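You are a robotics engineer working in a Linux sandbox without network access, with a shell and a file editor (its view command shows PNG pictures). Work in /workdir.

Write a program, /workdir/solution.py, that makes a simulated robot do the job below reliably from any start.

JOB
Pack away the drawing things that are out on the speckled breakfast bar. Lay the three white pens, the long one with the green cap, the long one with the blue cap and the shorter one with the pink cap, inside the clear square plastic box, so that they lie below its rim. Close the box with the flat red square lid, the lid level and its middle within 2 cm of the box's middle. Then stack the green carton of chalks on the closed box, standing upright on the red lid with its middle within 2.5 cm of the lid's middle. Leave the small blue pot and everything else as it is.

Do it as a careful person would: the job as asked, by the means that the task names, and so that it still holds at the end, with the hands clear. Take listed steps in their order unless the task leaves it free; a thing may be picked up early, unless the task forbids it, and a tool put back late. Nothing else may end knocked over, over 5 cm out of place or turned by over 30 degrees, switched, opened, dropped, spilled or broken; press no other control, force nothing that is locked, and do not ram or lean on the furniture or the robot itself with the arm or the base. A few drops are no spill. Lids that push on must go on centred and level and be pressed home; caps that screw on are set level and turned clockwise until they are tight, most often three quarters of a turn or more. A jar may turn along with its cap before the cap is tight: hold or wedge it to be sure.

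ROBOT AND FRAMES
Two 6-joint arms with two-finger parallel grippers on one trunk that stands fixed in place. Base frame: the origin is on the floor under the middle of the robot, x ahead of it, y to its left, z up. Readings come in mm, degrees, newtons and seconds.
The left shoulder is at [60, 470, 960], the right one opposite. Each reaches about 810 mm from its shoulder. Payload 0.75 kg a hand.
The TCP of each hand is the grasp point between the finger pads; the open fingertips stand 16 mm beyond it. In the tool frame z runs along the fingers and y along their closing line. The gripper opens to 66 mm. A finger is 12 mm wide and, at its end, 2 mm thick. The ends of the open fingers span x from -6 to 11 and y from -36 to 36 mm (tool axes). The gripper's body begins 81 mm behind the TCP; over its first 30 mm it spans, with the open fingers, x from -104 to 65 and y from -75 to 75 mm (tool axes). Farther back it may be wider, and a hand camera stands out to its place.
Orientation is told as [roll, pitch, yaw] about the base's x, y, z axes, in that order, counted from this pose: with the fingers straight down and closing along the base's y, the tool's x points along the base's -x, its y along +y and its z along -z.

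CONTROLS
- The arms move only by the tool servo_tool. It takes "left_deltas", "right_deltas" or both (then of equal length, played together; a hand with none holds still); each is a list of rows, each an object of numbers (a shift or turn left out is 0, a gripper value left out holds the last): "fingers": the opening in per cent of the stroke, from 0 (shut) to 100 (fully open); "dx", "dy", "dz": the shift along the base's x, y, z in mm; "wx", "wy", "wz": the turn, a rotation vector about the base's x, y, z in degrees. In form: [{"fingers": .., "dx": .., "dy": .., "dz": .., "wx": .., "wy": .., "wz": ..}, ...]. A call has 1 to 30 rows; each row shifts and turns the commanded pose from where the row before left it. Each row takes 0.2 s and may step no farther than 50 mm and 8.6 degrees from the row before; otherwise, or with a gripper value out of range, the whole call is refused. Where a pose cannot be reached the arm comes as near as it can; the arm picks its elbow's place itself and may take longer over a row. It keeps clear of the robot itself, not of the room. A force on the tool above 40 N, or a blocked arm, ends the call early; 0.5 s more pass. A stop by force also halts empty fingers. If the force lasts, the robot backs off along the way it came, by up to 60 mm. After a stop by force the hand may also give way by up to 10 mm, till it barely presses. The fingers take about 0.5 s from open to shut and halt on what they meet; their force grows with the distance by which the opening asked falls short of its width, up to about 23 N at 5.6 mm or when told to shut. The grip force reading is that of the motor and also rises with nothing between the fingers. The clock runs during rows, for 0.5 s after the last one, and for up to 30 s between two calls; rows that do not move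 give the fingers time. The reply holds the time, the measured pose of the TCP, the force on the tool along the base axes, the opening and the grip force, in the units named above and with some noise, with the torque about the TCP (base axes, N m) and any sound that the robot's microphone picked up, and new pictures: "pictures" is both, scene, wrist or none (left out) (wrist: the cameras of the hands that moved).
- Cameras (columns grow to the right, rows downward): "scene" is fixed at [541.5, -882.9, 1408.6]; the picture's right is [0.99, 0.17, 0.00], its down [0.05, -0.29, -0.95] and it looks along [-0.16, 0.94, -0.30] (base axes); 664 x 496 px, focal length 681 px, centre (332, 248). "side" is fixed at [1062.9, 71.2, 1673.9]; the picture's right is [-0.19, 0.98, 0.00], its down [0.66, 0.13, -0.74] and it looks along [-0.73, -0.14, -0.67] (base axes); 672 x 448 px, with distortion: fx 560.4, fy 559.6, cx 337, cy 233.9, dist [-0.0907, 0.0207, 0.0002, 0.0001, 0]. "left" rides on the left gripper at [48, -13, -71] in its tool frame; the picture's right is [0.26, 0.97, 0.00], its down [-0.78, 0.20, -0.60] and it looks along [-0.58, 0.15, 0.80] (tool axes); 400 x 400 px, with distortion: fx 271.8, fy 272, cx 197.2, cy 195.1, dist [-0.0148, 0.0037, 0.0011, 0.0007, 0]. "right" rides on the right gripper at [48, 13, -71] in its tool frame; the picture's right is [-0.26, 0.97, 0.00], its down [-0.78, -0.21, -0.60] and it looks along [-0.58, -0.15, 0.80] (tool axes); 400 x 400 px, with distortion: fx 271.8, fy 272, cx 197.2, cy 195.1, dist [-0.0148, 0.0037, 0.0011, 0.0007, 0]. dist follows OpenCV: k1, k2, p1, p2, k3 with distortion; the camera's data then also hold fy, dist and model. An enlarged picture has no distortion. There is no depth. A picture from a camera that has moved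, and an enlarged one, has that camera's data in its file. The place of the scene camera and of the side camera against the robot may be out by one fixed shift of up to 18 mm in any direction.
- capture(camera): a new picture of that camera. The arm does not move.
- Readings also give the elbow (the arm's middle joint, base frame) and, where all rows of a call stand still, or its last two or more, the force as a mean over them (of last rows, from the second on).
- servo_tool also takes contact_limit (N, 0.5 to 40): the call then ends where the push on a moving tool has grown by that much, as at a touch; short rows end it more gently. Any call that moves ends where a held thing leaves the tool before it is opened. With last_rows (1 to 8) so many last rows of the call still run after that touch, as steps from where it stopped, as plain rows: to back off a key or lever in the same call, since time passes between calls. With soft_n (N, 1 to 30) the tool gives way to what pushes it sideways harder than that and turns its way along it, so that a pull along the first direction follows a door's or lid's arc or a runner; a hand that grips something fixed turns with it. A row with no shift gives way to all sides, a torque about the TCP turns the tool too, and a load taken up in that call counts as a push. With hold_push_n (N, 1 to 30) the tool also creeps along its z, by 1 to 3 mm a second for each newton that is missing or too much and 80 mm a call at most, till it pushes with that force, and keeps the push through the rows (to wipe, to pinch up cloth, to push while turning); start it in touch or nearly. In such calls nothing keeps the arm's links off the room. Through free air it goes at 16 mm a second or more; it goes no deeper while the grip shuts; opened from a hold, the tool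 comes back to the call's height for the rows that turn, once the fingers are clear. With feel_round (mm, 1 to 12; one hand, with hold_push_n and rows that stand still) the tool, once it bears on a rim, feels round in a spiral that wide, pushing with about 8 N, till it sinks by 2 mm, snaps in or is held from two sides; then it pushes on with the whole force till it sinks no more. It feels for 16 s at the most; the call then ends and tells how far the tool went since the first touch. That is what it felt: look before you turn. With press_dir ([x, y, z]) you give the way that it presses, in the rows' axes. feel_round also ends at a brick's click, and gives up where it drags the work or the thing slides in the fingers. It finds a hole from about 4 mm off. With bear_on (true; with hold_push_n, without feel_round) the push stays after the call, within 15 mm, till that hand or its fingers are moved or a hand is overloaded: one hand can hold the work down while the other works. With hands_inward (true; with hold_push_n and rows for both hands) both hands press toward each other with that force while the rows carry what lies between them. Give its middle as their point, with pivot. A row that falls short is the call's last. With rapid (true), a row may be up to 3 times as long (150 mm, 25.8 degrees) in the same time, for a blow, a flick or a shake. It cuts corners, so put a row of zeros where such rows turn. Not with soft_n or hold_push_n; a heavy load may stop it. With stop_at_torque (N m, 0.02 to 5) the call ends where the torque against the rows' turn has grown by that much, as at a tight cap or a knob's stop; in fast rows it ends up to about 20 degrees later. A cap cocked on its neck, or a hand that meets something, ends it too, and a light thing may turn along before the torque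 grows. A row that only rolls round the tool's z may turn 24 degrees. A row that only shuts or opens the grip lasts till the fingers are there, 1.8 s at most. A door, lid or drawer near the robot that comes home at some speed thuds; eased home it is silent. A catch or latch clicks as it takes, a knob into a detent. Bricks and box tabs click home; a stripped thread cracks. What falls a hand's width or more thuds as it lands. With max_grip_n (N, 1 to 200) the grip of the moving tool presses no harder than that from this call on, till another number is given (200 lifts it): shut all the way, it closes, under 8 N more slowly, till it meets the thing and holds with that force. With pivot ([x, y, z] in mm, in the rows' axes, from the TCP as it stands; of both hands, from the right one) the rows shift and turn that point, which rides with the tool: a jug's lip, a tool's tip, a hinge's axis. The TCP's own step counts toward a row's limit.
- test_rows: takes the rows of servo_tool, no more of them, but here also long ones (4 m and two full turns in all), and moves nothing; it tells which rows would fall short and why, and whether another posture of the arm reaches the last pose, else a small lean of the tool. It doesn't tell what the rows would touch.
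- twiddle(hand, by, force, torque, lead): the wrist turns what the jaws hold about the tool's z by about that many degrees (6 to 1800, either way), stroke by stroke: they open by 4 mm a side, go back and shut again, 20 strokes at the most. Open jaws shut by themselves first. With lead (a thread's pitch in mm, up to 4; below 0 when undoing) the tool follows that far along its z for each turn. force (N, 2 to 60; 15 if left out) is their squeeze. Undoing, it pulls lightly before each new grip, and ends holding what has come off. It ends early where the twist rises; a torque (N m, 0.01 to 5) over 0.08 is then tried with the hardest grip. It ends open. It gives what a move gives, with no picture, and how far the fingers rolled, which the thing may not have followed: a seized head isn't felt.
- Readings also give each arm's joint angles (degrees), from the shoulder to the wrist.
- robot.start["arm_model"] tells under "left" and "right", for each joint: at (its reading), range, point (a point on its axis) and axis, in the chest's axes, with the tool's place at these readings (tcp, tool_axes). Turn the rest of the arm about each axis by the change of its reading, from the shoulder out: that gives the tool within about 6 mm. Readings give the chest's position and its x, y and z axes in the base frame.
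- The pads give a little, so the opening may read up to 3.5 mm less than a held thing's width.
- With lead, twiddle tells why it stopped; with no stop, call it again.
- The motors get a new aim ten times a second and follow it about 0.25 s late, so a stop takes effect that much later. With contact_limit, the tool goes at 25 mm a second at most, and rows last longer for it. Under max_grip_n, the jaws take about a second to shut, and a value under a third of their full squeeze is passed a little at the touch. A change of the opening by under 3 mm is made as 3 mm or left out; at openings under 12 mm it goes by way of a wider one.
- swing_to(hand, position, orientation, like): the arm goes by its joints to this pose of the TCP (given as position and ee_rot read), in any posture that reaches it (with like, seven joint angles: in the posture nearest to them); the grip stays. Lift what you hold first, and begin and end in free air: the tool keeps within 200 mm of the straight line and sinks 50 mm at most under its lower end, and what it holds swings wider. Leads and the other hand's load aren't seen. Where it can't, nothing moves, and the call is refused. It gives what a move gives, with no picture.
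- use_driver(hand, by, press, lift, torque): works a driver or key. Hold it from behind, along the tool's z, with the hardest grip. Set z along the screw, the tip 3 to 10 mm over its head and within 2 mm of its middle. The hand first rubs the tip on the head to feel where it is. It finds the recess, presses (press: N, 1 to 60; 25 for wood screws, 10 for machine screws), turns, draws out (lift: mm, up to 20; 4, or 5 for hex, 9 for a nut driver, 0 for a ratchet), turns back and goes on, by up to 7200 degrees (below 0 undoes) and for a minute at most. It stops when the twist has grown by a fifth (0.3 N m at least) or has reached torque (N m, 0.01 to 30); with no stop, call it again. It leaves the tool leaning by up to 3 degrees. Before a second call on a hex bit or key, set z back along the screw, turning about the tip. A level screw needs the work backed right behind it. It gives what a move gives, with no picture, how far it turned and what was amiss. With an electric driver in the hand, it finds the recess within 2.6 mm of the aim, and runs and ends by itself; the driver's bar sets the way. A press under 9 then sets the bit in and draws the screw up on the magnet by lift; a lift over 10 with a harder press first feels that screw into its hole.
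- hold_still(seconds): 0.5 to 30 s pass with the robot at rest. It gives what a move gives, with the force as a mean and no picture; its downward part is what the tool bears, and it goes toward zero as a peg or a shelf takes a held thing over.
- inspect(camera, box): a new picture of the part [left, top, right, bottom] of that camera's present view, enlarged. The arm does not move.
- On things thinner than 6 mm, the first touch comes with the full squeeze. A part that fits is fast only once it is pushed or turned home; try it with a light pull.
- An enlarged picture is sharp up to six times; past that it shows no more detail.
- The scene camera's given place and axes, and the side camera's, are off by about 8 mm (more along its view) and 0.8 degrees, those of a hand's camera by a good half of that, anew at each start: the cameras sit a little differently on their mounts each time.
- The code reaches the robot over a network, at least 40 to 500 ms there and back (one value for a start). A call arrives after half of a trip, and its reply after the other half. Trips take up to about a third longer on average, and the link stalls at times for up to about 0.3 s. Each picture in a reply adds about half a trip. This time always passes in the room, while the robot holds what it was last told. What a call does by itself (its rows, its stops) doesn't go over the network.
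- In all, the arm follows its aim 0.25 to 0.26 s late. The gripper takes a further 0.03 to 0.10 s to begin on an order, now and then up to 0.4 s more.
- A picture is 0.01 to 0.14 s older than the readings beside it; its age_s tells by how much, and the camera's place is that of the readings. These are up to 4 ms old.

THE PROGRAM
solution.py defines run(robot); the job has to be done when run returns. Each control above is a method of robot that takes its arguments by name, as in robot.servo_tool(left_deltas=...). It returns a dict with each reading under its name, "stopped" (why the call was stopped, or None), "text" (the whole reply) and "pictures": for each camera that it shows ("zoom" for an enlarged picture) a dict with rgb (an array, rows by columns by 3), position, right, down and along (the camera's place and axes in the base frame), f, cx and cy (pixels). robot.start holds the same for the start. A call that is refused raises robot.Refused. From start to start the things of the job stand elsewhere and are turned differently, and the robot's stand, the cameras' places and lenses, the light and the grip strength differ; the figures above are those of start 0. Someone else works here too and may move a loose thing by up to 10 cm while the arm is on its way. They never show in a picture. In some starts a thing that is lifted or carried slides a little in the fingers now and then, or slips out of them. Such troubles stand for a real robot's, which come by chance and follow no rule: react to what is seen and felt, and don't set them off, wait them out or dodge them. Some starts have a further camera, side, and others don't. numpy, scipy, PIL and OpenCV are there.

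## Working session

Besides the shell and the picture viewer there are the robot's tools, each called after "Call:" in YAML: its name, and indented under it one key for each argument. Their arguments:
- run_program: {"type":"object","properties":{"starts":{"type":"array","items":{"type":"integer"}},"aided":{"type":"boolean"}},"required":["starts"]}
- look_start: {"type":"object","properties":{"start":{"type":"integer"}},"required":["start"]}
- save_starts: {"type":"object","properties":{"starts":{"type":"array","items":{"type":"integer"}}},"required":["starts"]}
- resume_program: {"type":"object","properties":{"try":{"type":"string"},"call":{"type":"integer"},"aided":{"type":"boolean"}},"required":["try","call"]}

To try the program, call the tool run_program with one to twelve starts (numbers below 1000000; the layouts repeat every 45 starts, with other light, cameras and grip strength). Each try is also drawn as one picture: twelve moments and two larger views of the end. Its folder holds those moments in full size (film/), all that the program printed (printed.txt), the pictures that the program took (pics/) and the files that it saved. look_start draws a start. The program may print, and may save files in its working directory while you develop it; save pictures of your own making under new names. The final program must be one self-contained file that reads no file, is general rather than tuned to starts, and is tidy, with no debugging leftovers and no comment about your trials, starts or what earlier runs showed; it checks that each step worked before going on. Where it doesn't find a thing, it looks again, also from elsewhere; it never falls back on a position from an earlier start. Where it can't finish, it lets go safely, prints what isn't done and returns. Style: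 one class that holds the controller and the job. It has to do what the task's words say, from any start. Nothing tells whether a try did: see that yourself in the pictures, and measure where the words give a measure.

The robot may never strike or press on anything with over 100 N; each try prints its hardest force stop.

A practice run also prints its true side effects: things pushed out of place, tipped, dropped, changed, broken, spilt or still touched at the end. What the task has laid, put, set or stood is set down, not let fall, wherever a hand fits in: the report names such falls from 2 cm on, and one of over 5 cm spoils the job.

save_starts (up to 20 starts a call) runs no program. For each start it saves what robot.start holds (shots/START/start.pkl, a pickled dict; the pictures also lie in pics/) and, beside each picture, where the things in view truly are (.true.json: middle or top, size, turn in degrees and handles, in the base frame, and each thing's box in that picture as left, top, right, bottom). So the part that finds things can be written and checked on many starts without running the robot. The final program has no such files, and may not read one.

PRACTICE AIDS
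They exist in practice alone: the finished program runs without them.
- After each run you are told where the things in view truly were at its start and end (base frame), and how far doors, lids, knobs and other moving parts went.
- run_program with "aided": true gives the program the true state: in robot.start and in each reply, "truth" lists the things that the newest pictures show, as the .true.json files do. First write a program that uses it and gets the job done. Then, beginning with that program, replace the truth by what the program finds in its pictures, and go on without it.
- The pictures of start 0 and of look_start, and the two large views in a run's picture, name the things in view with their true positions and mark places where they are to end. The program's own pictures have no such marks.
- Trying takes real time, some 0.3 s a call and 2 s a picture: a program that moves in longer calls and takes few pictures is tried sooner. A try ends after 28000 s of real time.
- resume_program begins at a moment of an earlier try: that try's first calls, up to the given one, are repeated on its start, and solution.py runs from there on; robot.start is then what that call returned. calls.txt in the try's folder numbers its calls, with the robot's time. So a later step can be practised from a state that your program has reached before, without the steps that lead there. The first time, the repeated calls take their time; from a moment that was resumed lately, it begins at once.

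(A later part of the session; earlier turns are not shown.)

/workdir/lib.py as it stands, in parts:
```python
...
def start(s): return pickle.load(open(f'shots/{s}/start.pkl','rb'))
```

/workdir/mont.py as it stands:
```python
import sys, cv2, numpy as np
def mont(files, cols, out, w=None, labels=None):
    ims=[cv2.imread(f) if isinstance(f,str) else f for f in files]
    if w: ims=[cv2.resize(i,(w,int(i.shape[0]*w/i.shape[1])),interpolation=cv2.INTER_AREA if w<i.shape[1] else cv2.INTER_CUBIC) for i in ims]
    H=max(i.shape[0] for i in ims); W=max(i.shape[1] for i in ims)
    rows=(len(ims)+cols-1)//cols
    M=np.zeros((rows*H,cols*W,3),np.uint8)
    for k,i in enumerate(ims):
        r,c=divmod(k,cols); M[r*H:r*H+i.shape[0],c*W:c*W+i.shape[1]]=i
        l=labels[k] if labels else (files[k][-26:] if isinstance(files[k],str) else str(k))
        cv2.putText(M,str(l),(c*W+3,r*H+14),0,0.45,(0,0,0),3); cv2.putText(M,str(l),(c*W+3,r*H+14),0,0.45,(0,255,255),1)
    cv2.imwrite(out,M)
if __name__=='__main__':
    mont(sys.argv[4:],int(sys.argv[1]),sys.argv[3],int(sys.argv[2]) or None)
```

View /workdir/v/a.png

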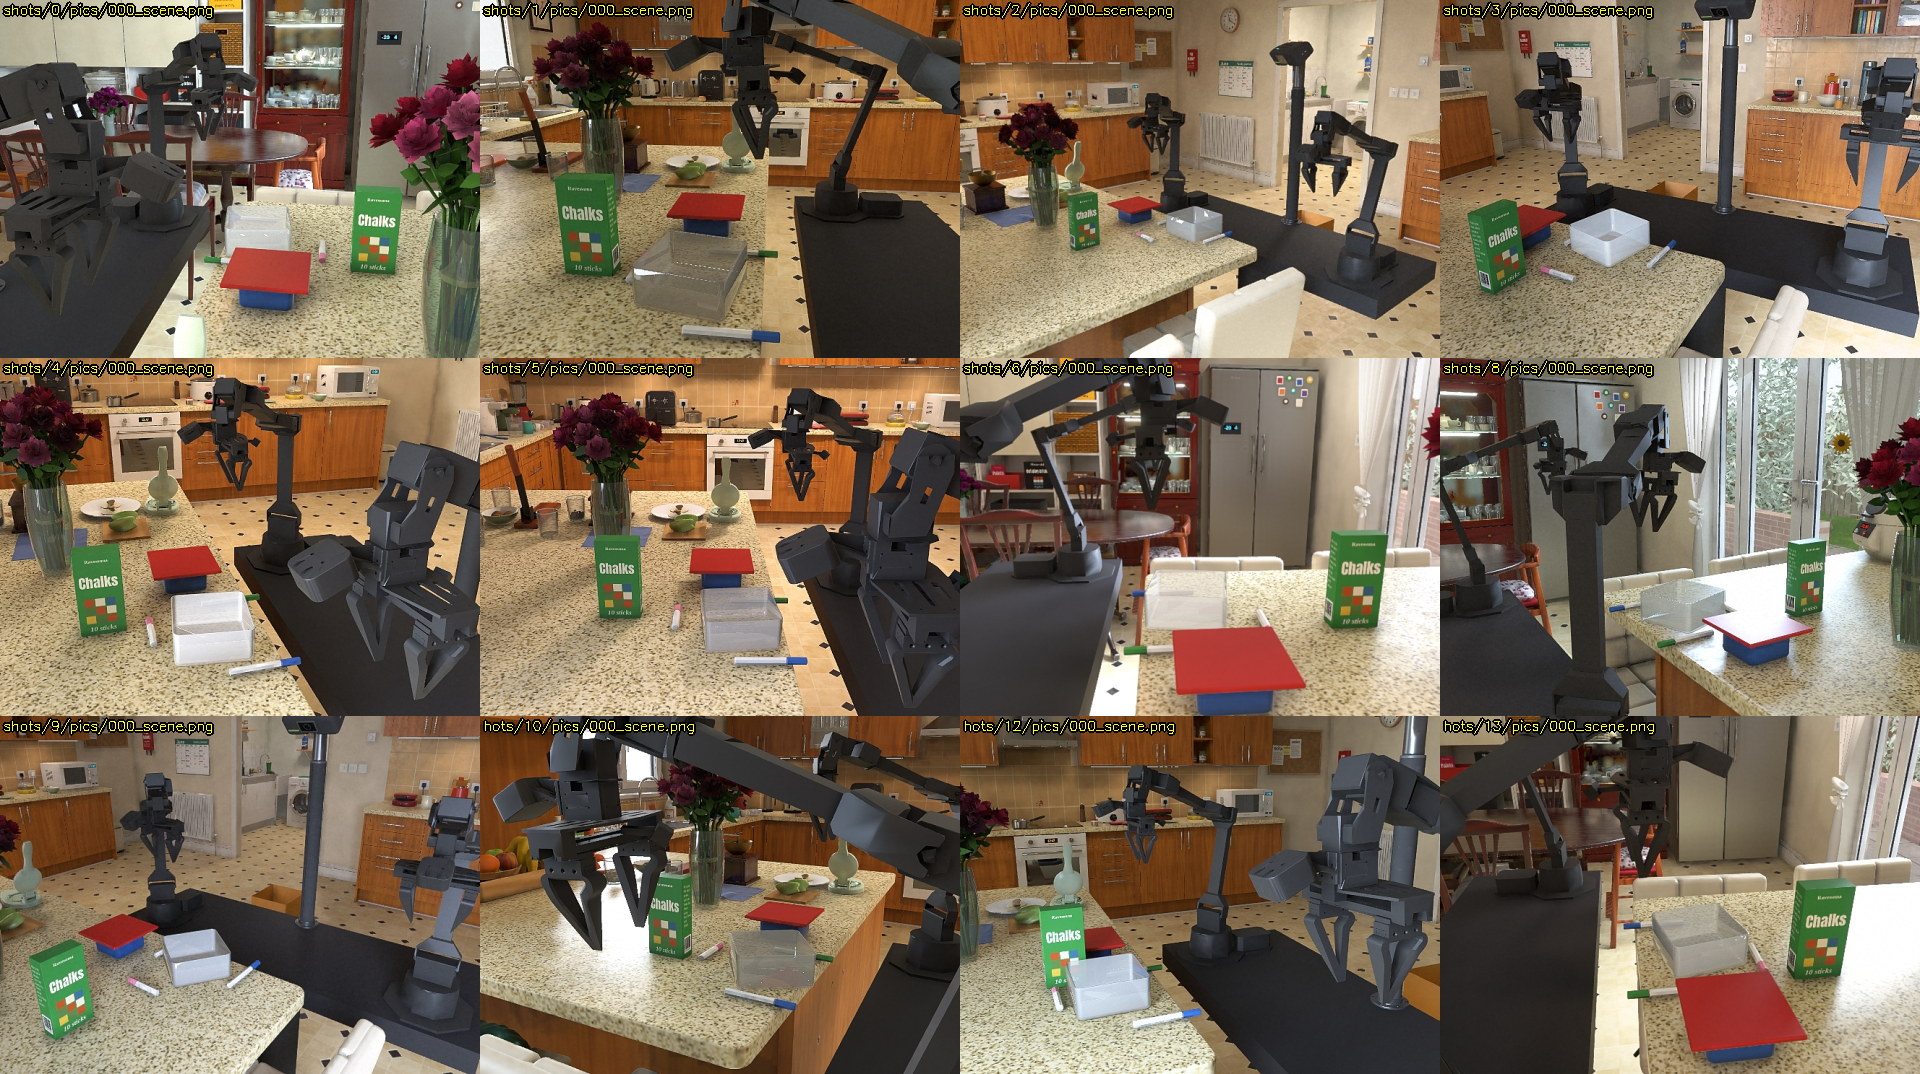

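View /workdir/v/b.png

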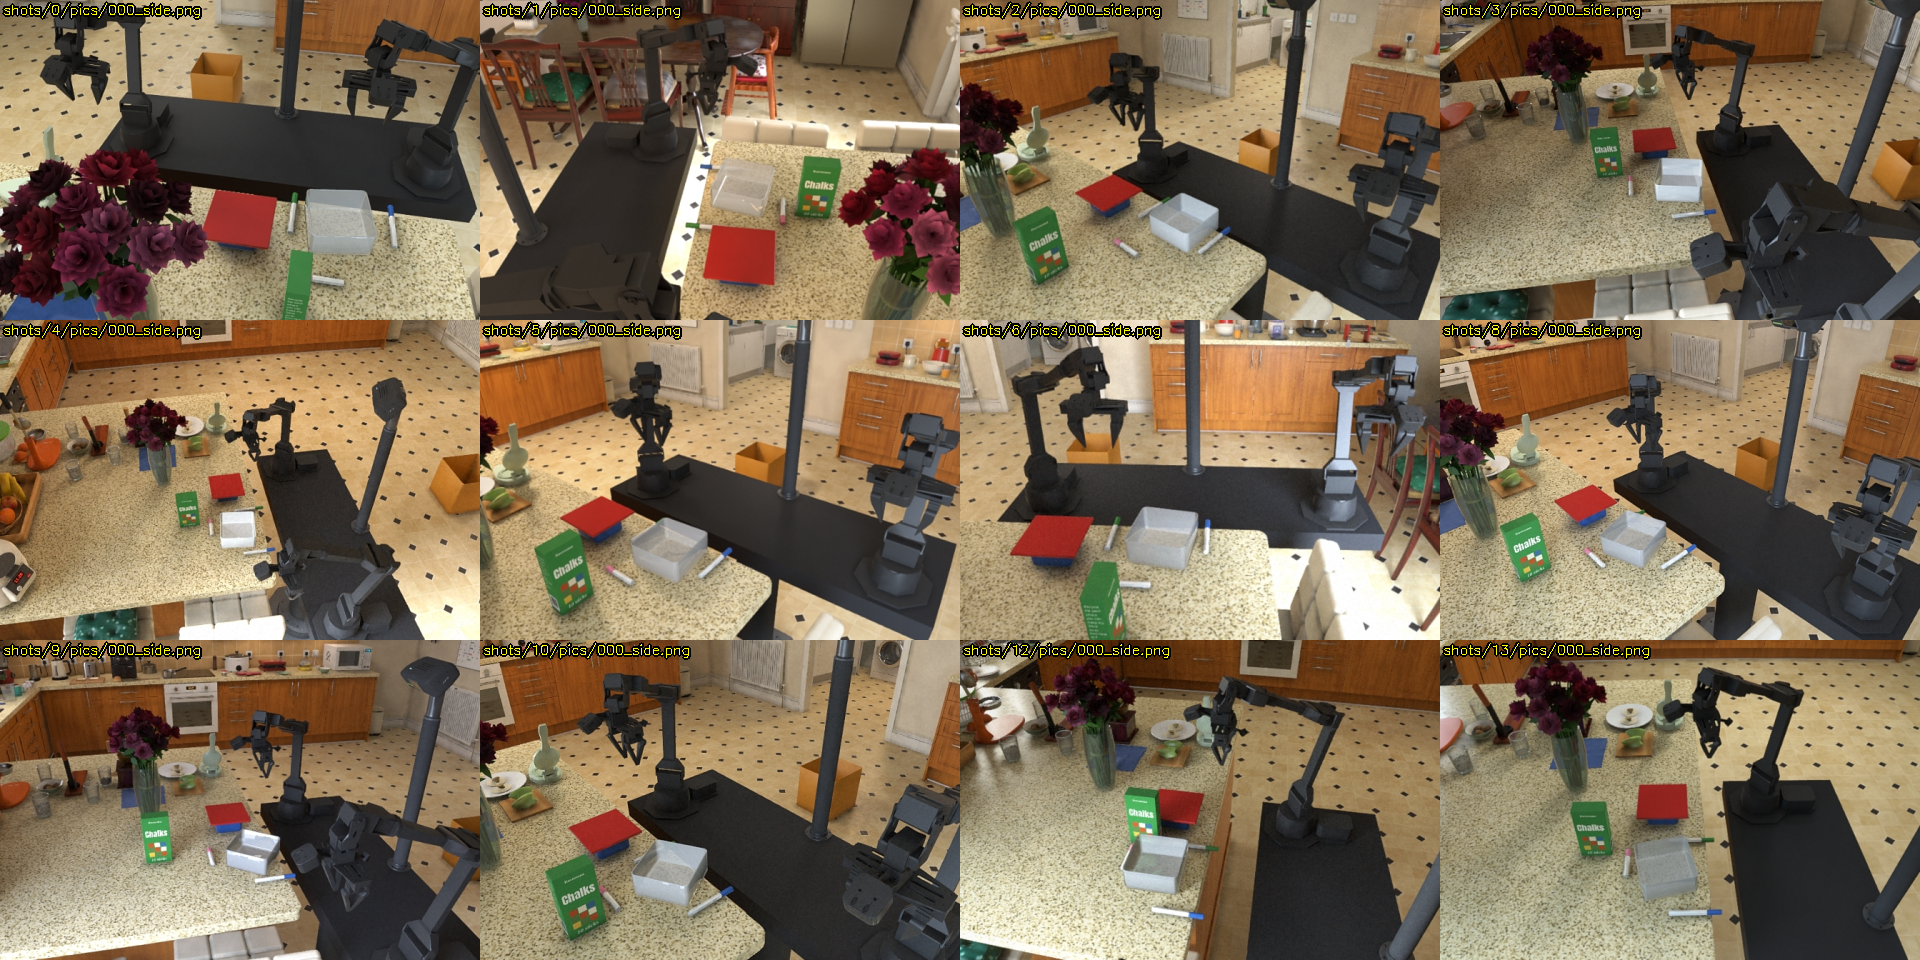

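View /workdir/v/c.png

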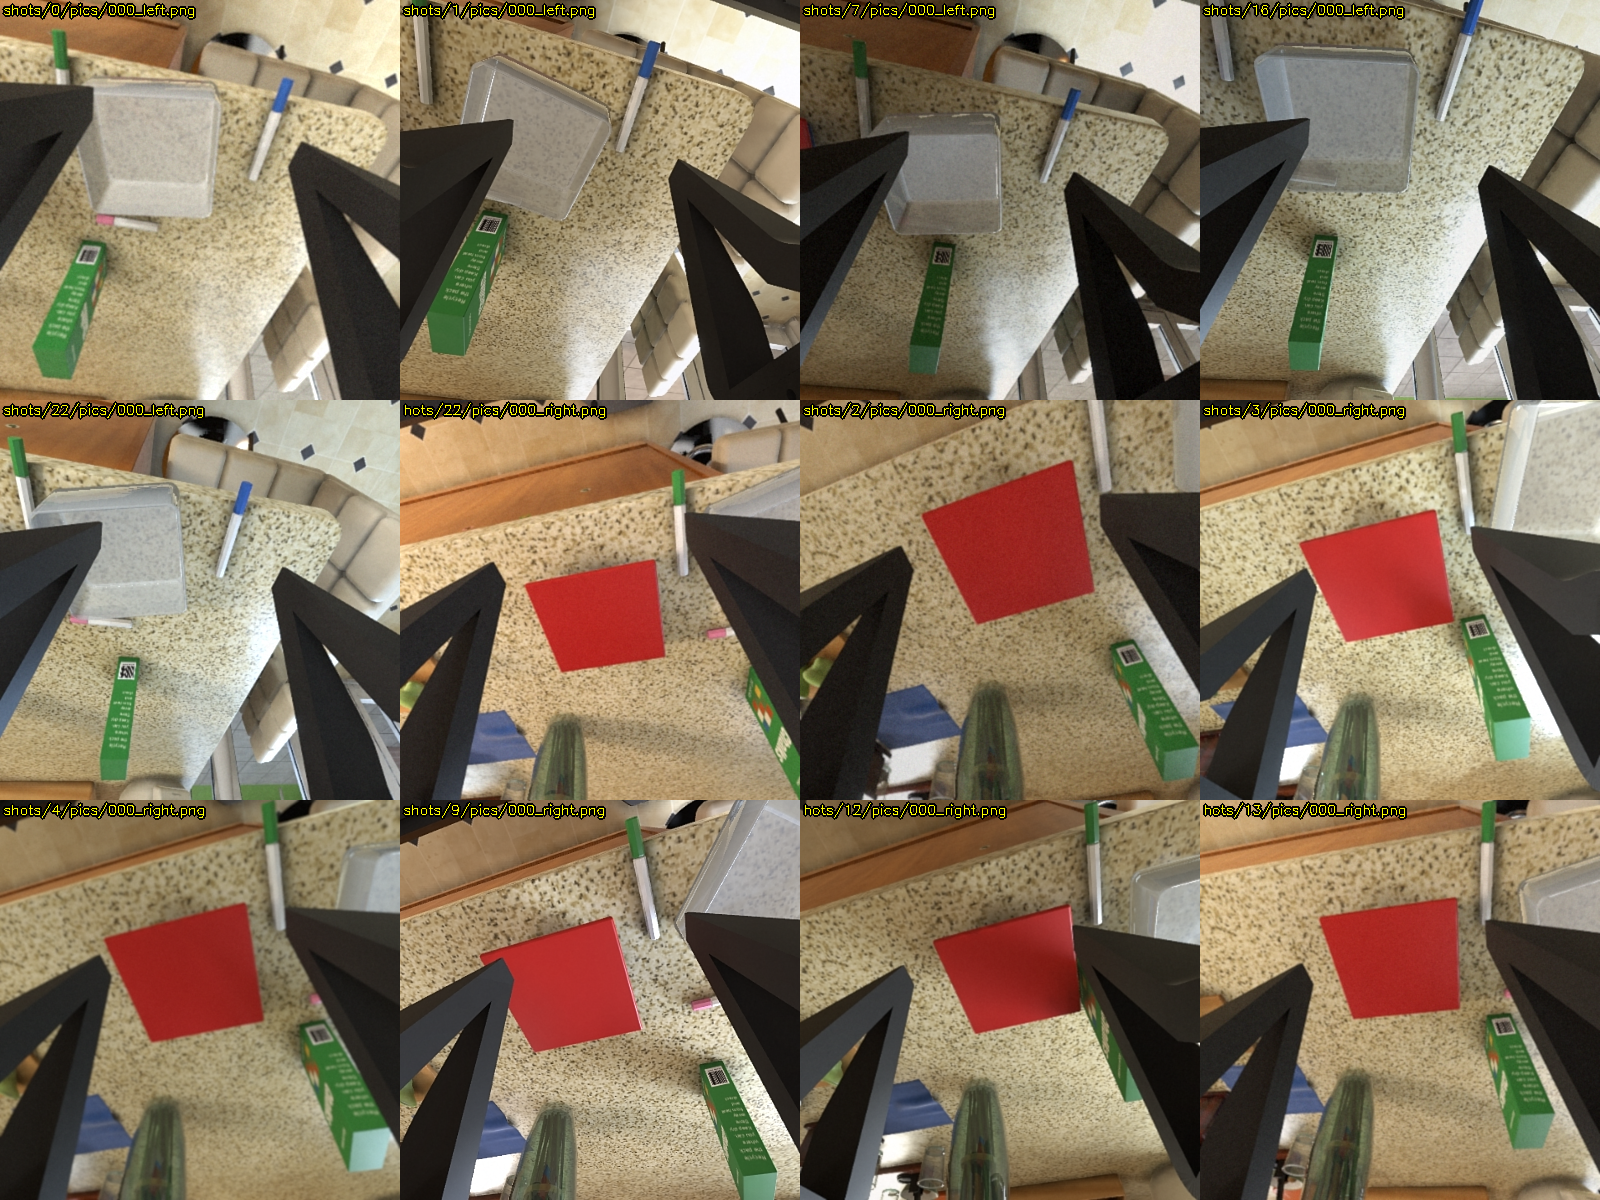

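```bash
cd /workdir; python3 -c "
import cv2
from mont import mont
def crop(f,b,k):
    i=cv2.imread(f)[b[1]:b[3],b[0]:b[2]]; return cv2.resize(i,None,fx=k,fy=k,interpolation=cv2.INTER_CUBIC)
mont([crop('shots/6/pics/000_scene.png',(200,270,500,496),2.6),crop('shots/10/pics/000_scene.png',(40,100,340,326),2.6),crop('shots/0/pics/000_scene.png',(0,220,300,446),2.6),crop('shots/1/pics/000_scene.png',(150,250,450,476),2.6)],2,'v/a.png')
"
```

```text
(no output)
```

View /workdir/v/a.png

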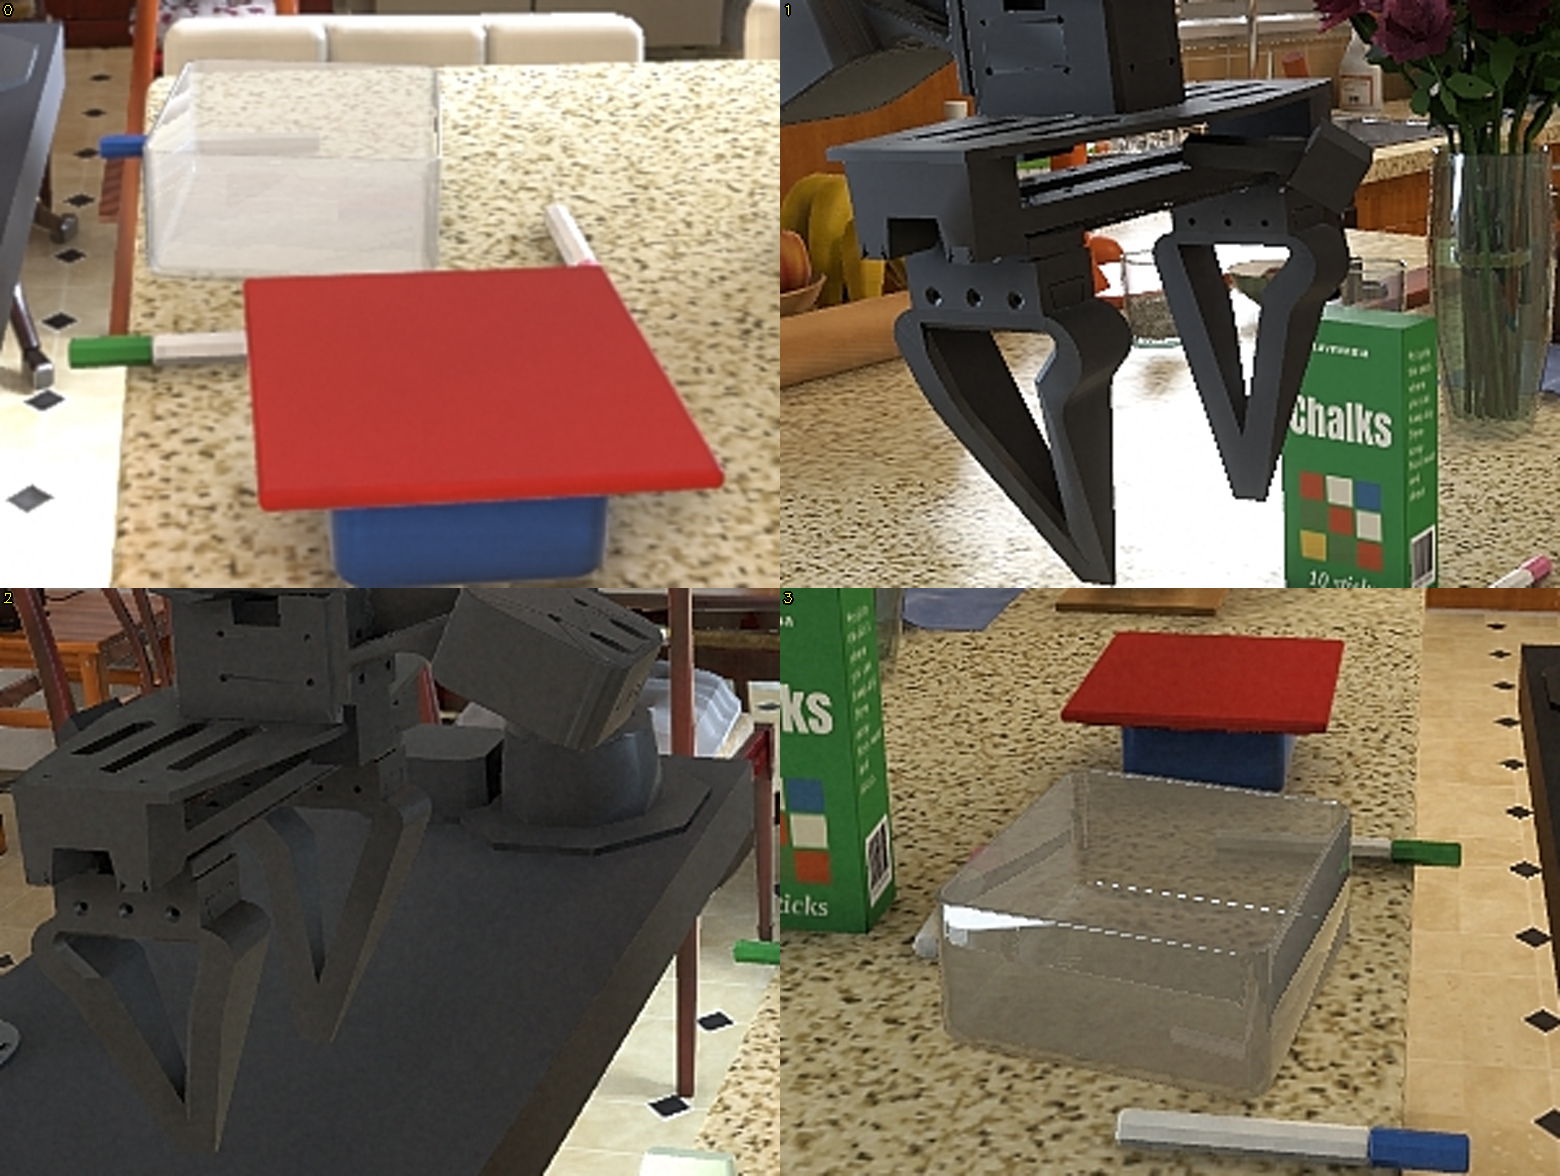

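```bash
cd /workdir; cat > base.py <<'E'
import numpy as np, pickle, cv2
from scipy.spatial.transform import Rotation as Rot
R0=np.diag([-1.,1,-1])
def rmat(e): return Rot.from_euler('xyz',e,degrees=True).as_matrix()@R0
def eul(R): return Rot.from_matrix(R@R0).as_euler('xyz',degrees=True)
class X:
    def __init__(s,robot):
        s.r=robot; s.last=robot.start; s.log=[('start',robot.start)]
        s.cmd={h:s.pose(h) for h in('left','right')}
    def pose(s,h): return np.array(s.last[h+'_position'],float),rmat(s.last[h+'_ee_rot'])
    def rec(s,tag,r):
        if 'left_position' in r or 'right_position' in r: s.last={**s.last,**r}
        s.log.append((tag,r)); return r
    def go(s,h,p,e,fingers=None,pic='wrist',step=30,astep=6,still=2,tag='',**kw):
        p0,Ra=s.cmd[h]; R=rmat(e) if np.ndim(e)==1 else e
        d=np.array(p)-p0; w=np.degrees(Rot.from_matrix(R@Ra.T).as_rotvec())
        n=int(max(1,np.ceil(np.linalg.norm(d)/step),np.ceil(np.linalg.norm(w)/astep)))
        row=dict(zip(('dx','dy','dz','wx','wy','wz'),map(float,np.r_[d,w]/n)))
        if fingers is not None: row['fingers']=fingers
        rows=[row]*n+[{'dx':0}]*still
        while rows:
            a={h+'_deltas':rows[:30]}; rows=rows[30:]
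            if pic and not rows: a['pictures']=pic
            r=s.rec(tag,s.r.servo_tool(**a,**kw))
        s.cmd[h]=(np.array(p,float),R)
        pm,Rm=s.pose(h)
        print(tag,h,np.round(p),'err',np.round(pm-p,1),np.round(np.degrees(Rot.from_matrix(Rm@R.T).as_rotvec()),1),'F',r[h+'_wrist_force'],'gap',r[h+'_finger_gap'],r[h+'_joint angles'],r['stopped'])
        return r
    def swing(s,h,p,e,**kw):
        r=s.rec('swing',s.r.swing_to(hand=h,position=list(map(float,p)),orientation=list(map(float,e)),**kw))
        s.cmd[h]=(np.array(p,float),rmat(e)); print(r['text']); return r
    def cap(s,c,tag=''): return s.rec(tag,s.r.capture(camera=c))
    def zoom(s,c,b,tag=''): return s.rec(tag,s.r.inspect(camera=c,box=b))
    def save(s): pickle.dump(s.log,open('log.pkl','wb'))
E
cat base.py > solution.py; cat >> solution.py <<'E'
def run(robot):
    x=X(robot)
    try:
        print(robot.start.get('truth'))
        r=x.go('left',[280,217,1173],[0,0,0],fingers=60,still=4); print(r['text']); print(r.keys())
        x.go('left',[280,217,1173],[0,0,0],fingers=30,still=4)
        x.go('left',[280,217,1173],[0,0,0],fingers=0,still=4)
        r=x.zoom('left',[100,50,300,250]); print(r['text'], {k:(v if k!='rgb' else v.shape) for k,v in r['pictures']['zoom'].items()})
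        x.go('left',[330,100,1173],[0,0,0],fingers=100)
        x.go('left',[330,0,1150],[0,0,0])
        x.go('left',[400,0,1150],[0,20,0])
        x.go('left',[400,100,1150],[0,20,-40])
        x.go('left',[400,200,1150],[0,20,-90])
        x.go('left',[400,300,1150],[0,0,-90])
        x.go('left',[400,300,1080],[0,0,-45])
        x.go('left',[380,320,1050],[0,0,0])
        x.go('left',[380,320,990],[0,0,0])
        x.go('left',[380,320,960],[0,0,0])
        x.go('left',[380,320,1100],[0,0,0])
        x.go('left',[380,200,1100],[0,0,0])
        x.go('left',[380,200,1100],[0,0,45])
        x.go('left',[380,200,1100],[20,0,0])
        x.go('left',[380,200,1100],[-20,0,0])
        x.go('left',[400,200,1150],[0,-20,0])
        x.go('left',[280,217,1173],[0,0,0])
        Rh=np.array([[0,1,0],[0,0,1],[1,0,0.]]).T
        for R in (Rh, Rh@np.diag([-1,-1,1])):
            p0,Ra=x.cmd['right']; d=np.array([300,-50,1000])-p0; w=np.degrees(Rot.from_matrix(R@Ra.T).as_rotvec())
            print(robot.test_rows(right_deltas=[dict(zip(('dx','dy','dz','wx','wy','wz'),map(float,np.r_[d,w])))])['text'])
        x.go('right',[280,-200,1158],[0,0,0])
        x.swing('right',[290,-50,1080],eul(Rh))
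        x.go('right',[290,-50,1000],Rh,pic='both')
        x.go('right',[290,-50,966],Rh,pic='both')
        x.go('right',[330,-50,950],Rh,pic='both')
        x.zoom('right',[100,50,300,250])
        x.cap('side')
    finally: x.save()
E
```

```text
(no output)
```

Call:
run_program:
  starts: [0]
  aided: true

```text
start 0: the program ran to its end; ended at 69 s after 30 calls; force stops 0; side effects: none; picture: runs/003_start0/film.png
truly, at the start (base frame, mm): green felt pen middle [362.0, 70.0, 916.0], turned 90.0 degrees; food box middle [398.0, 181.0, 945.0], turned 98.0 degrees; blue felt pen middle [362.0, 320.0, 916.0], turned 90.0 degrees; pink marker pen middle [550.0, 152.0, 917.0], turned 0.0 degrees; food box lid middle [450.0, -50.0, 966.0], turned 0.0 degrees; chalks box middle [655.0, 96.0, 1000.0], turned 0.0 degrees; dumpling press lever middle [430.0, -539.0, 1023.0], turned to 105.0 degrees (shut 0.0, open 105.0); dumpling press middle [430.0, -642.0, 935.0], turned 0.0 degrees; lettuce heart middle [564.0, -474.0, 942.0], turned 0.0 degrees; lettuce heart middle [571.0, -416.0, 940.0], turned 3.0 degrees; salad board middle [565.0, -440.0, 915.0], turned 0.0 degrees; snack pot middle [450.0, -50.0, 935.0], turned 0.0 degrees; filled dumpling wrapper middle [600.0, -605.0, 931.0], turned 0.0 degrees; blue-sprig dumpling plate middle [600.0, -640.0, 919.0], turned 86.0 degrees; filled dumpling wrapper middle [600.0, -675.0, 931.0], turned 0.0 degrees
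truly, at the end (base frame, mm): green felt pen middle [362.0, 70.0, 916.0], turned 90.0 degrees; food box middle [398.0, 181.0, 945.0], turned 98.0 degrees; blue felt pen middle [362.0, 320.0, 916.0], turned 90.0 degrees; pink marker pen middle [550.0, 152.0, 917.0], turned 0.0 degrees; food box lid middle [450.0, -50.0, 966.0], turned 0.0 degrees; chalks box middle [655.0, 96.0, 1000.0], turned 0.0 degrees; snack pot middle [450.0, -50.0, 935.0], turned 0.0 degrees
truly, parts that move: dumpling press lever turns from 0 (shut) to 105 (open) degrees: 105 at the start, 105 to 105 on the way, 105 at the end; near bar stool seat turns from -180 (shut) to 180 (open) degrees: -0 at the start, -0 to -0 on the way, -0 at the end
[10.8, -33.8, 0.0, 137.3, -2.9, 56.2, 11.4] None
 left [ 380  320 1100] err [-79.7 112.8  17.4] [ -1.  -19.7  -0.3] F [-8.3, 0.9, -11.5] gap 65.6 [11.0, -33.7, 0.0, 111.6, -2.7, 82.6, 10.5] None
 left [ 380  200 1100] err [-80.3 115.7  16.7] [ -1.  -19.7  -0.6] F [-6.5, 8.1, -11.6] gap 65.6 [41.2, -23.9, 0.0, 105.0, -12.1, 83.4, 40.4] None
 left [ 380  200 1100] err [-79.5 112.9  18.7] [ 13.6 -14.7  -0.5] F [-7.3, 10.2, -10.7] gap 65.6 [46.9, -14.7, 0.0, 96.8, -20.1, 97.2, 88.6] None
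 left [ 380  200 1100] err [-77.5 110.6  19.4] [ -1.  -18.5  -6.7] F [4.1, -4.1, 9.0] gap 65.6 [51.6, -14.3, 0.0, 98.2, -27.2, 97.2, 44.9] None
 left [ 380  200 1100] err [-75.7 110.8  17.1] [ -0.2 -18.1   6.6] F [9.3, -6.5, 10.3] gap 65.6 [27.8, -29.3, 0.0, 111.0, 8.2, 72.0, 30.5] None
 left [ 400  200 1150] err [-79.1 112.9  17. ] [ -0.7 -19.9  -0.8] F [-5.2, 8.7, -11.8] gap 65.6 [49.0, -28.2, 0.0, 105.1, -29.1, 75.6, 48.6] None
 left [ 280  217 1173] err [-76.1 109.   15.2] [  0.6 -19.9  -0.5] F [4.0, -0.4, -9.6] gap 65.6 [62.5, -31.6, 0.0, 96.1, -18.5, 105.7, 55.4] None
right hand would fall short: row 1 (row 1: joint 6 at its end (1 is at the shoulder); short by 139.0 mm and 37.0 degrees; another posture of the arm reaches the last pose)
every row is in reach
 right [ 280 -200 1158] err [-0.8 -1.  -0.3] [-0.4 -0.1  0.1] F [-7.8, -11.9, -12.5] gap 66.0 [51.0, 1.0, 0.0, 69.9, -0.3, 109.4, 50.7] None
time: 60.6
left_position: [203.3, 326.1, 1190.5]
left_ee_rot: [0.3, -20.0, -0.5]
left_wrist_force: [3.4, -2.1, -2.2]
left_ft_torque: [-0.09, -0.13, -0.05]
left_finger_gap: 65.6
left_grasp_force: 0.0
left_joint angles: [62.6, -31.7, 0.0, 95.7, -18.4, 105.8, 55.4]
left_elbow: [10.9, 565.1, 1246.1]
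right_position: [291.0, -49.2, 1077.5]
right_ee_rot: [89.7, 0.3, -89.8]
right_wrist_force: [1.6, 1.4, 3.6]
right_ft_torque: [0.02, 0.1, 0.49]
right_finger_gap: 66.0
right_grasp_force: 0.0
right_joint angles: [85.7, 19.8, 0.0, 98.7, 88.1, -85.9, 28.9]
right_elbow: [71.8, -313.1, 1221.9]
chest position: [-0.0, -0.2, 959.8]
chest axes: [[1.0, 0.0, 0.0], [0.0, 1.0, 0.0], [0.0, 0.0, 1.0]]
 right [ 290  -50 1000] err [ 0.9  0.5 -4.1] [-0.2  0.7 -0. ] F [0.4, 1.5, 5.4] gap 66.0 [85.8, 28.5, 0.0, 102.6, 87.7, -86.3, 40.9] None
 right [290 -50 966] err [ 0.6 -0.8 -4.4] [-0.3  0.7 -0.2] F [2.2, 0.8, 5.3] gap 66.0 [85.8, 32.8, 0.0, 103.3, 87.5, -86.7, 45.8] None
 right [330 -50 950] err [-1.2 -3.3 -5.5] [-0.9  0.4 -0.2] F [-3.3, -13.7, 5.2] gap 66.0 [80.6, 35.6, 0.0, 102.6, 83.3, -83.6, 47.5] None
```

```bash
cd /workdir; ls runs/003_start0 runs/003_start0/pics | head -30; cut -c1-260 runs/003_start0/printed.txt | sed -n 2,48p; head -c 1200 runs/003_start0/calls.txt
```

```text
runs/003_start0:
calls.txt
film
film.png
log.pkl
pics
printed.txt
solution.py

runs/003_start0/pics:
000_left.json
000_left.png
000_right.json
000_right.png
000_scene.json
000_scene.png
000_side.json
000_side.png
001_left.json
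001_left.png
002_left.json
002_left.png
003_left.json
003_left.png
005_zoom.json
005_zoom.png
006_left.json
006_left.png
007_left.json
007_left.png
 left [ 280  217 1173] err [0.1 0.4 0.4] [ 0.3  0.3 -0. ] F [1.3, -2.8, 5.2] gap 40.0 [48.9, -0.2, 0.0, 68.1, 0.1, 112.6, 48.9] None
time: 1.9
left_position: [280.1, 217.4, 1173.4]
left_ee_rot: [0.3, 0.3, 0.0]
left_wrist_force: [1.3, -2.8, 5.2]
left_mean force: [2.05, -3.6, 4.89]
left_ft_torque: [0.29, 0.11, 0.1]
left_finger_gap: 40.0
left_grasp_force: 0.2
left_joint angles: [48.9, -0.2, 0.0, 68.1, 0.1, 112.6, 48.9]
left_elbow: [99.0, 426.1, 1259.9]
right_position: [300.3, -470.1, 1158.6]
right_ee_rot: [0.2, 0.3, -0.3]
right_wrist_force: [0.0, 1.2, -1.3]
right_mean force: [-0.58, 1.04, -1.95]
right_ft_torque: [-0.09, -0.32, -0.06]
right_finger_gap: 66.0
right_grasp_force: 0.1
right_joint angles: [-0.1, -19.3, 0.0, 90.7, 0.2, 108.9, 0.1]
right_elbow: [17.0, -469.9, 1263.0]
left joints allow a turn about the tool's z of: [220.0, -120.0]
chest position: [-0.0, -0.2, 959.8]
chest axes: [[1.0, 0.0, 0.0], [0.0, 1.0, 0.0], [0.0, 0.0, 1.0]]
dict_keys(['stopped', 'text', 'time', 'left_position', 'left_ee_rot', 'left_wrist_force', 'left_mean force', 'left_ft_torque', 'left_finger_gap', 'left_grasp_force', 'left_joint angles', 'left_elbow', 'right_position', 'right_ee_rot', 'right_wrist_force', 'rig
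 left [ 280  217 1173] err [ 0.9 -0.3 -0.2] [0.2 0.  0.1] F [7.4, -7.3, 10.5] gap 20.0 [48.9, -0.2, 0.0, 68.2, -0.1, 112.1, 48.9] None
 left [ 280  217 1173] err [ 0.8 -0.3 -0.4] [0.2 0.  0.1] F [3.2, -3.4, 3.5] gap 0.0 [49.0, -0.2, 0.0, 68.3, -0.1, 112.1, 48.9] None
1.99 times; it has an f, cx and cy of its own {'position': array([ 232.5,  204.4, 1242.8]), 'right': array([-0.2559,  0.9667,  0.0044]), 'down': array([0.7764, 0.2027, 0.5967]), 'along': array([ 0.5759,  0.1561, -0.8025]), 'f': 539.8, 'cx': 194.6, 'cy': 290.5,
 left [ 330  100 1173] err [-7.7 18.8 -0.7] [-0.3 -0.3 -0. ] F [-14.2, 20.8, -19.7] gap 65.6 [53.3, 27.9, 0.0, 26.5, -0.1, 125.2, 53.2] None
 left [ 330    0 1150] err [ -8.6 111.   18.4] [-0.2 -0.3 -0. ] F [-9.3, 15.5, -12.2] gap 65.6 [54.0, 29.8, 0.0, 24.0, -0.1, 125.9, 53.9] None
 left [ 400    0 1150] err [-77.9 109.1  15.8] [ -0.6 -20.1  -0.1] F [7.1, -9.4, 12.1] gap 65.6 [53.9, 29.7, 0.0, 24.6, 0.4, 125.1, 53.9] None
 left [ 400  100 1150] err [-73.1 107.2   9.7] [-12.3 -13.3   0.3] F [16.4, -15.8, 15.6] gap 65.6 [44.0, 8.3, 0.0, 59.9, 1.1, 113.6, 4.5] None
 left [ 400  200 1150] err [-73.  107.1  14.8] [-19.5   2.7   0.6] F [13.8, -8.8, 11.1] gap 65.6 [30.8, -3.8, 0.0, 74.2, 1.0, 112.3, -58.8] None
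 left [ 400  300 1150] err [-72.3 112.   18. ] [-20.    2.4   0.2] F [14.4, -0.7, 10.1] gap 65.6 [-2.2, -13.2, 0.0, 85.7, 21.1, 109.4, -85.3] None
 left [ 400  300 1080] err [-75.9 112.4  17.3] [-15.1 -12.   -0.3] F [12.7, 1.6, 8.8] gap 65.6 [1.6, -25.5, 0.0, 109.8, 14.7, 83.2, -43.9] None
 left [ 380  320 1050] err [-77.2 112.8  18.3] [ -1.  -19.4  -0.4] F [7.3, -0.2, 4.6] gap 65.6 [10.7, -34.3, 0.0, 121.3, -2.5, 73.8, 10.5] None
 left [380 320 990] err [-79.5 112.8  20.1] [ -1.1 -19.4  -0.4] F [8.0, -0.4, 6.9] gap 65.6 [10.8, -34.3, 0.0, 132.5, -2.8, 62.5, 11.2] None
 left [380 320 960] err [-79.3 112.8  24.9] [ -1.2 -20.4  -0.5] F [-0.8, 1.2, 8.0] gap 65.6 [10.8, -33.8, 0.0, 137.3, -2.9, 56.2, 11.4] None
 left [ 380  320 1100] err [-79.7 112.8  17.4] [ -1.  -19.7  -0.3] F [-8.3, 0.9, -11.5] gap 65.6 [11.0, -33.7, 0.0, 111.6, -2.7, 82.6, 10.5] None
 left [ 380  200 1100] err [-80.3 115.7  16.7] [ -1.  -19.7  -0.6] F [-6.5, 8.1, -11.6] gap 65.6 [41.2, -23.9, 0.0, 105.0, -12.1, 83.4, 40.4] None
 left [ 380  200 1100] err [-79.5 112.9  18.7] [ 13.6 -14.7  -0.5] F [-7.3, 10.2, -10.7] gap 65.6 [46.9, -14.7, 0.0, 96.8, -20.1, 97.2, 88.6] None
 left [ 380  200 1100] err [-77.5 110.6  19.4] [ -1.  -18.5  -6.7] F [4.1, -4.1, 9.0] gap 65.6 [51.6, -14.3, 0.0, 98.2, -27.2, 97.2, 44.9] None
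 left [ 380  200 1100] err [-75.7 110.8  17.1] [ -0.2 -18.1   6.6] F [9.3, -6.5, 10.3] gap 65.6 [27.8, -29.3, 0.0, 111.0, 8.2, 72.0, 30.5] None
 left [ 400  200 1150] err [-79.1 112.9  17. ] [ -0.7 -19.9  -0.8] F [-5.2, 8.7, -11.8] gap 65.6 [49.0, -28.2, 0.0, 105.1, -29.1, 75.6, 48.6] None
 left [ 280  217 1173] err [-76.1 109.   15.2] [  0.6 -19.9  -0.5] F [4.0, -0.4, -9.6] gap 65.6 [62.5, -31.6, 0.0, 96.1, -18.5, 105.7, 55.4] None
right hand would fall short: row 1 (row 1: joint 6 at its end (1 is at the shoulder); short by 139.0 mm and 37.0 degrees; another posture of the arm reaches the last pose)
every row is in reach
 right [ 280 -200 1158] err [-0.8 -1.  -0.3] [-0.4 -0.1  0.1] F [-7.8, -11.9, -12.5] gap 66.0 [51.0, 1.0, 0.0, 69.9, -0.3, 109.4, 50.7] None
1 1.9 s servo_tool
2 4.2 s servo_tool
3 6.6 s servo_tool
4 7.2 s inspect
5 9.4 s servo_tool
6 10.9 s servo_tool
7 12.3 s servo_tool
8 15.3 s servo_tool
9 18.7 s servo_tool
10 21.1 s servo_tool
11 24.3 s servo_tool
12 27.5 s servo_tool
13 29.4 s servo_tool
14 31.2 s servo_tool
15 33.8 s servo_tool
16 36.2 s servo_tool
17 39.4 s servo_tool
18 42.8 s servo_tool
19 45.8 s servo_tool
20 48.4 s servo_tool
21 51.0 s servo_tool
22 51.7 s test_rows
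23 52.1 s test_rows
24 55.4 s servo_tool
25 60.6 s swing_to
26 62.6 s servo_tool
27 64.7 s servo_tool
28 66.9 s servo_tool
29 67.8 s inspect
30 68.5 s capture
```

View /workdir/runs/003_start0/film.png

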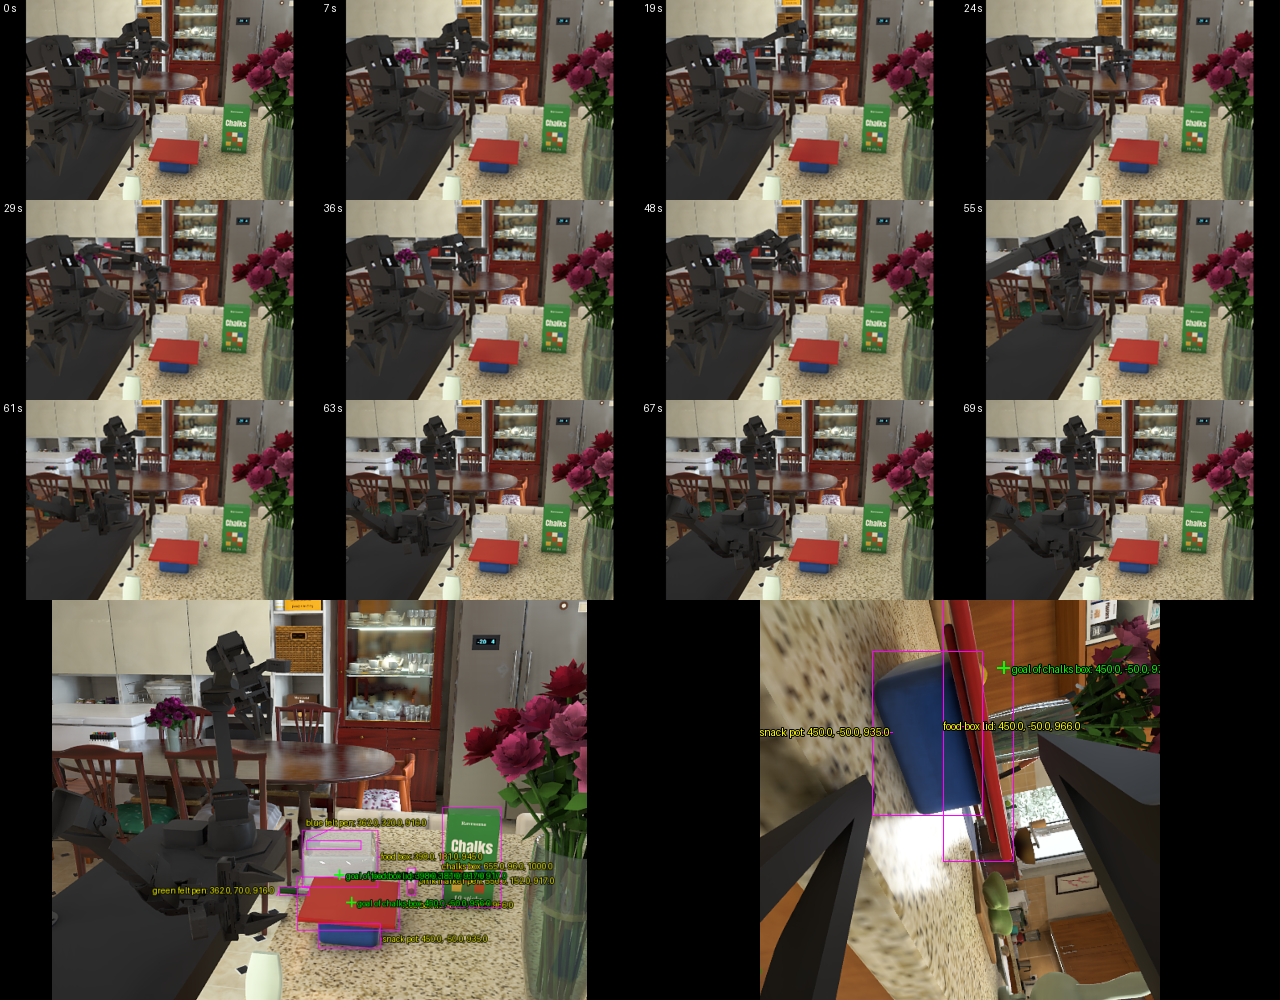

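```bash
cd /workdir; ls runs/003_start0/pics | grep png | tr '\n' ' '; P=runs/003_start0/pics; python3 mont.py 3 600 v/a.png $P/001_left.png $P/002_left.png $P/003_left.png $(ls $P/*_right.png | tail -3)
```

```text
000_left.png 000_right.png 000_scene.png 000_side.png 001_left.png 002_left.png 003_left.png 005_zoom.png 006_left.png 007_left.png 008_left.png 010_left.png 011_left.png 013_left.png 014_left.png 016_left.png 017_left.png 019_left.png 020_left.png 021_left.png 023_left.png 024_left.png 026_left.png 027_left.png 029_left.png 032_right.png 036_right.png 036_scene.png 037_right.png 037_scene.png 038_right.png 038_scene.png 039_zoom.png 040_side.png 
```

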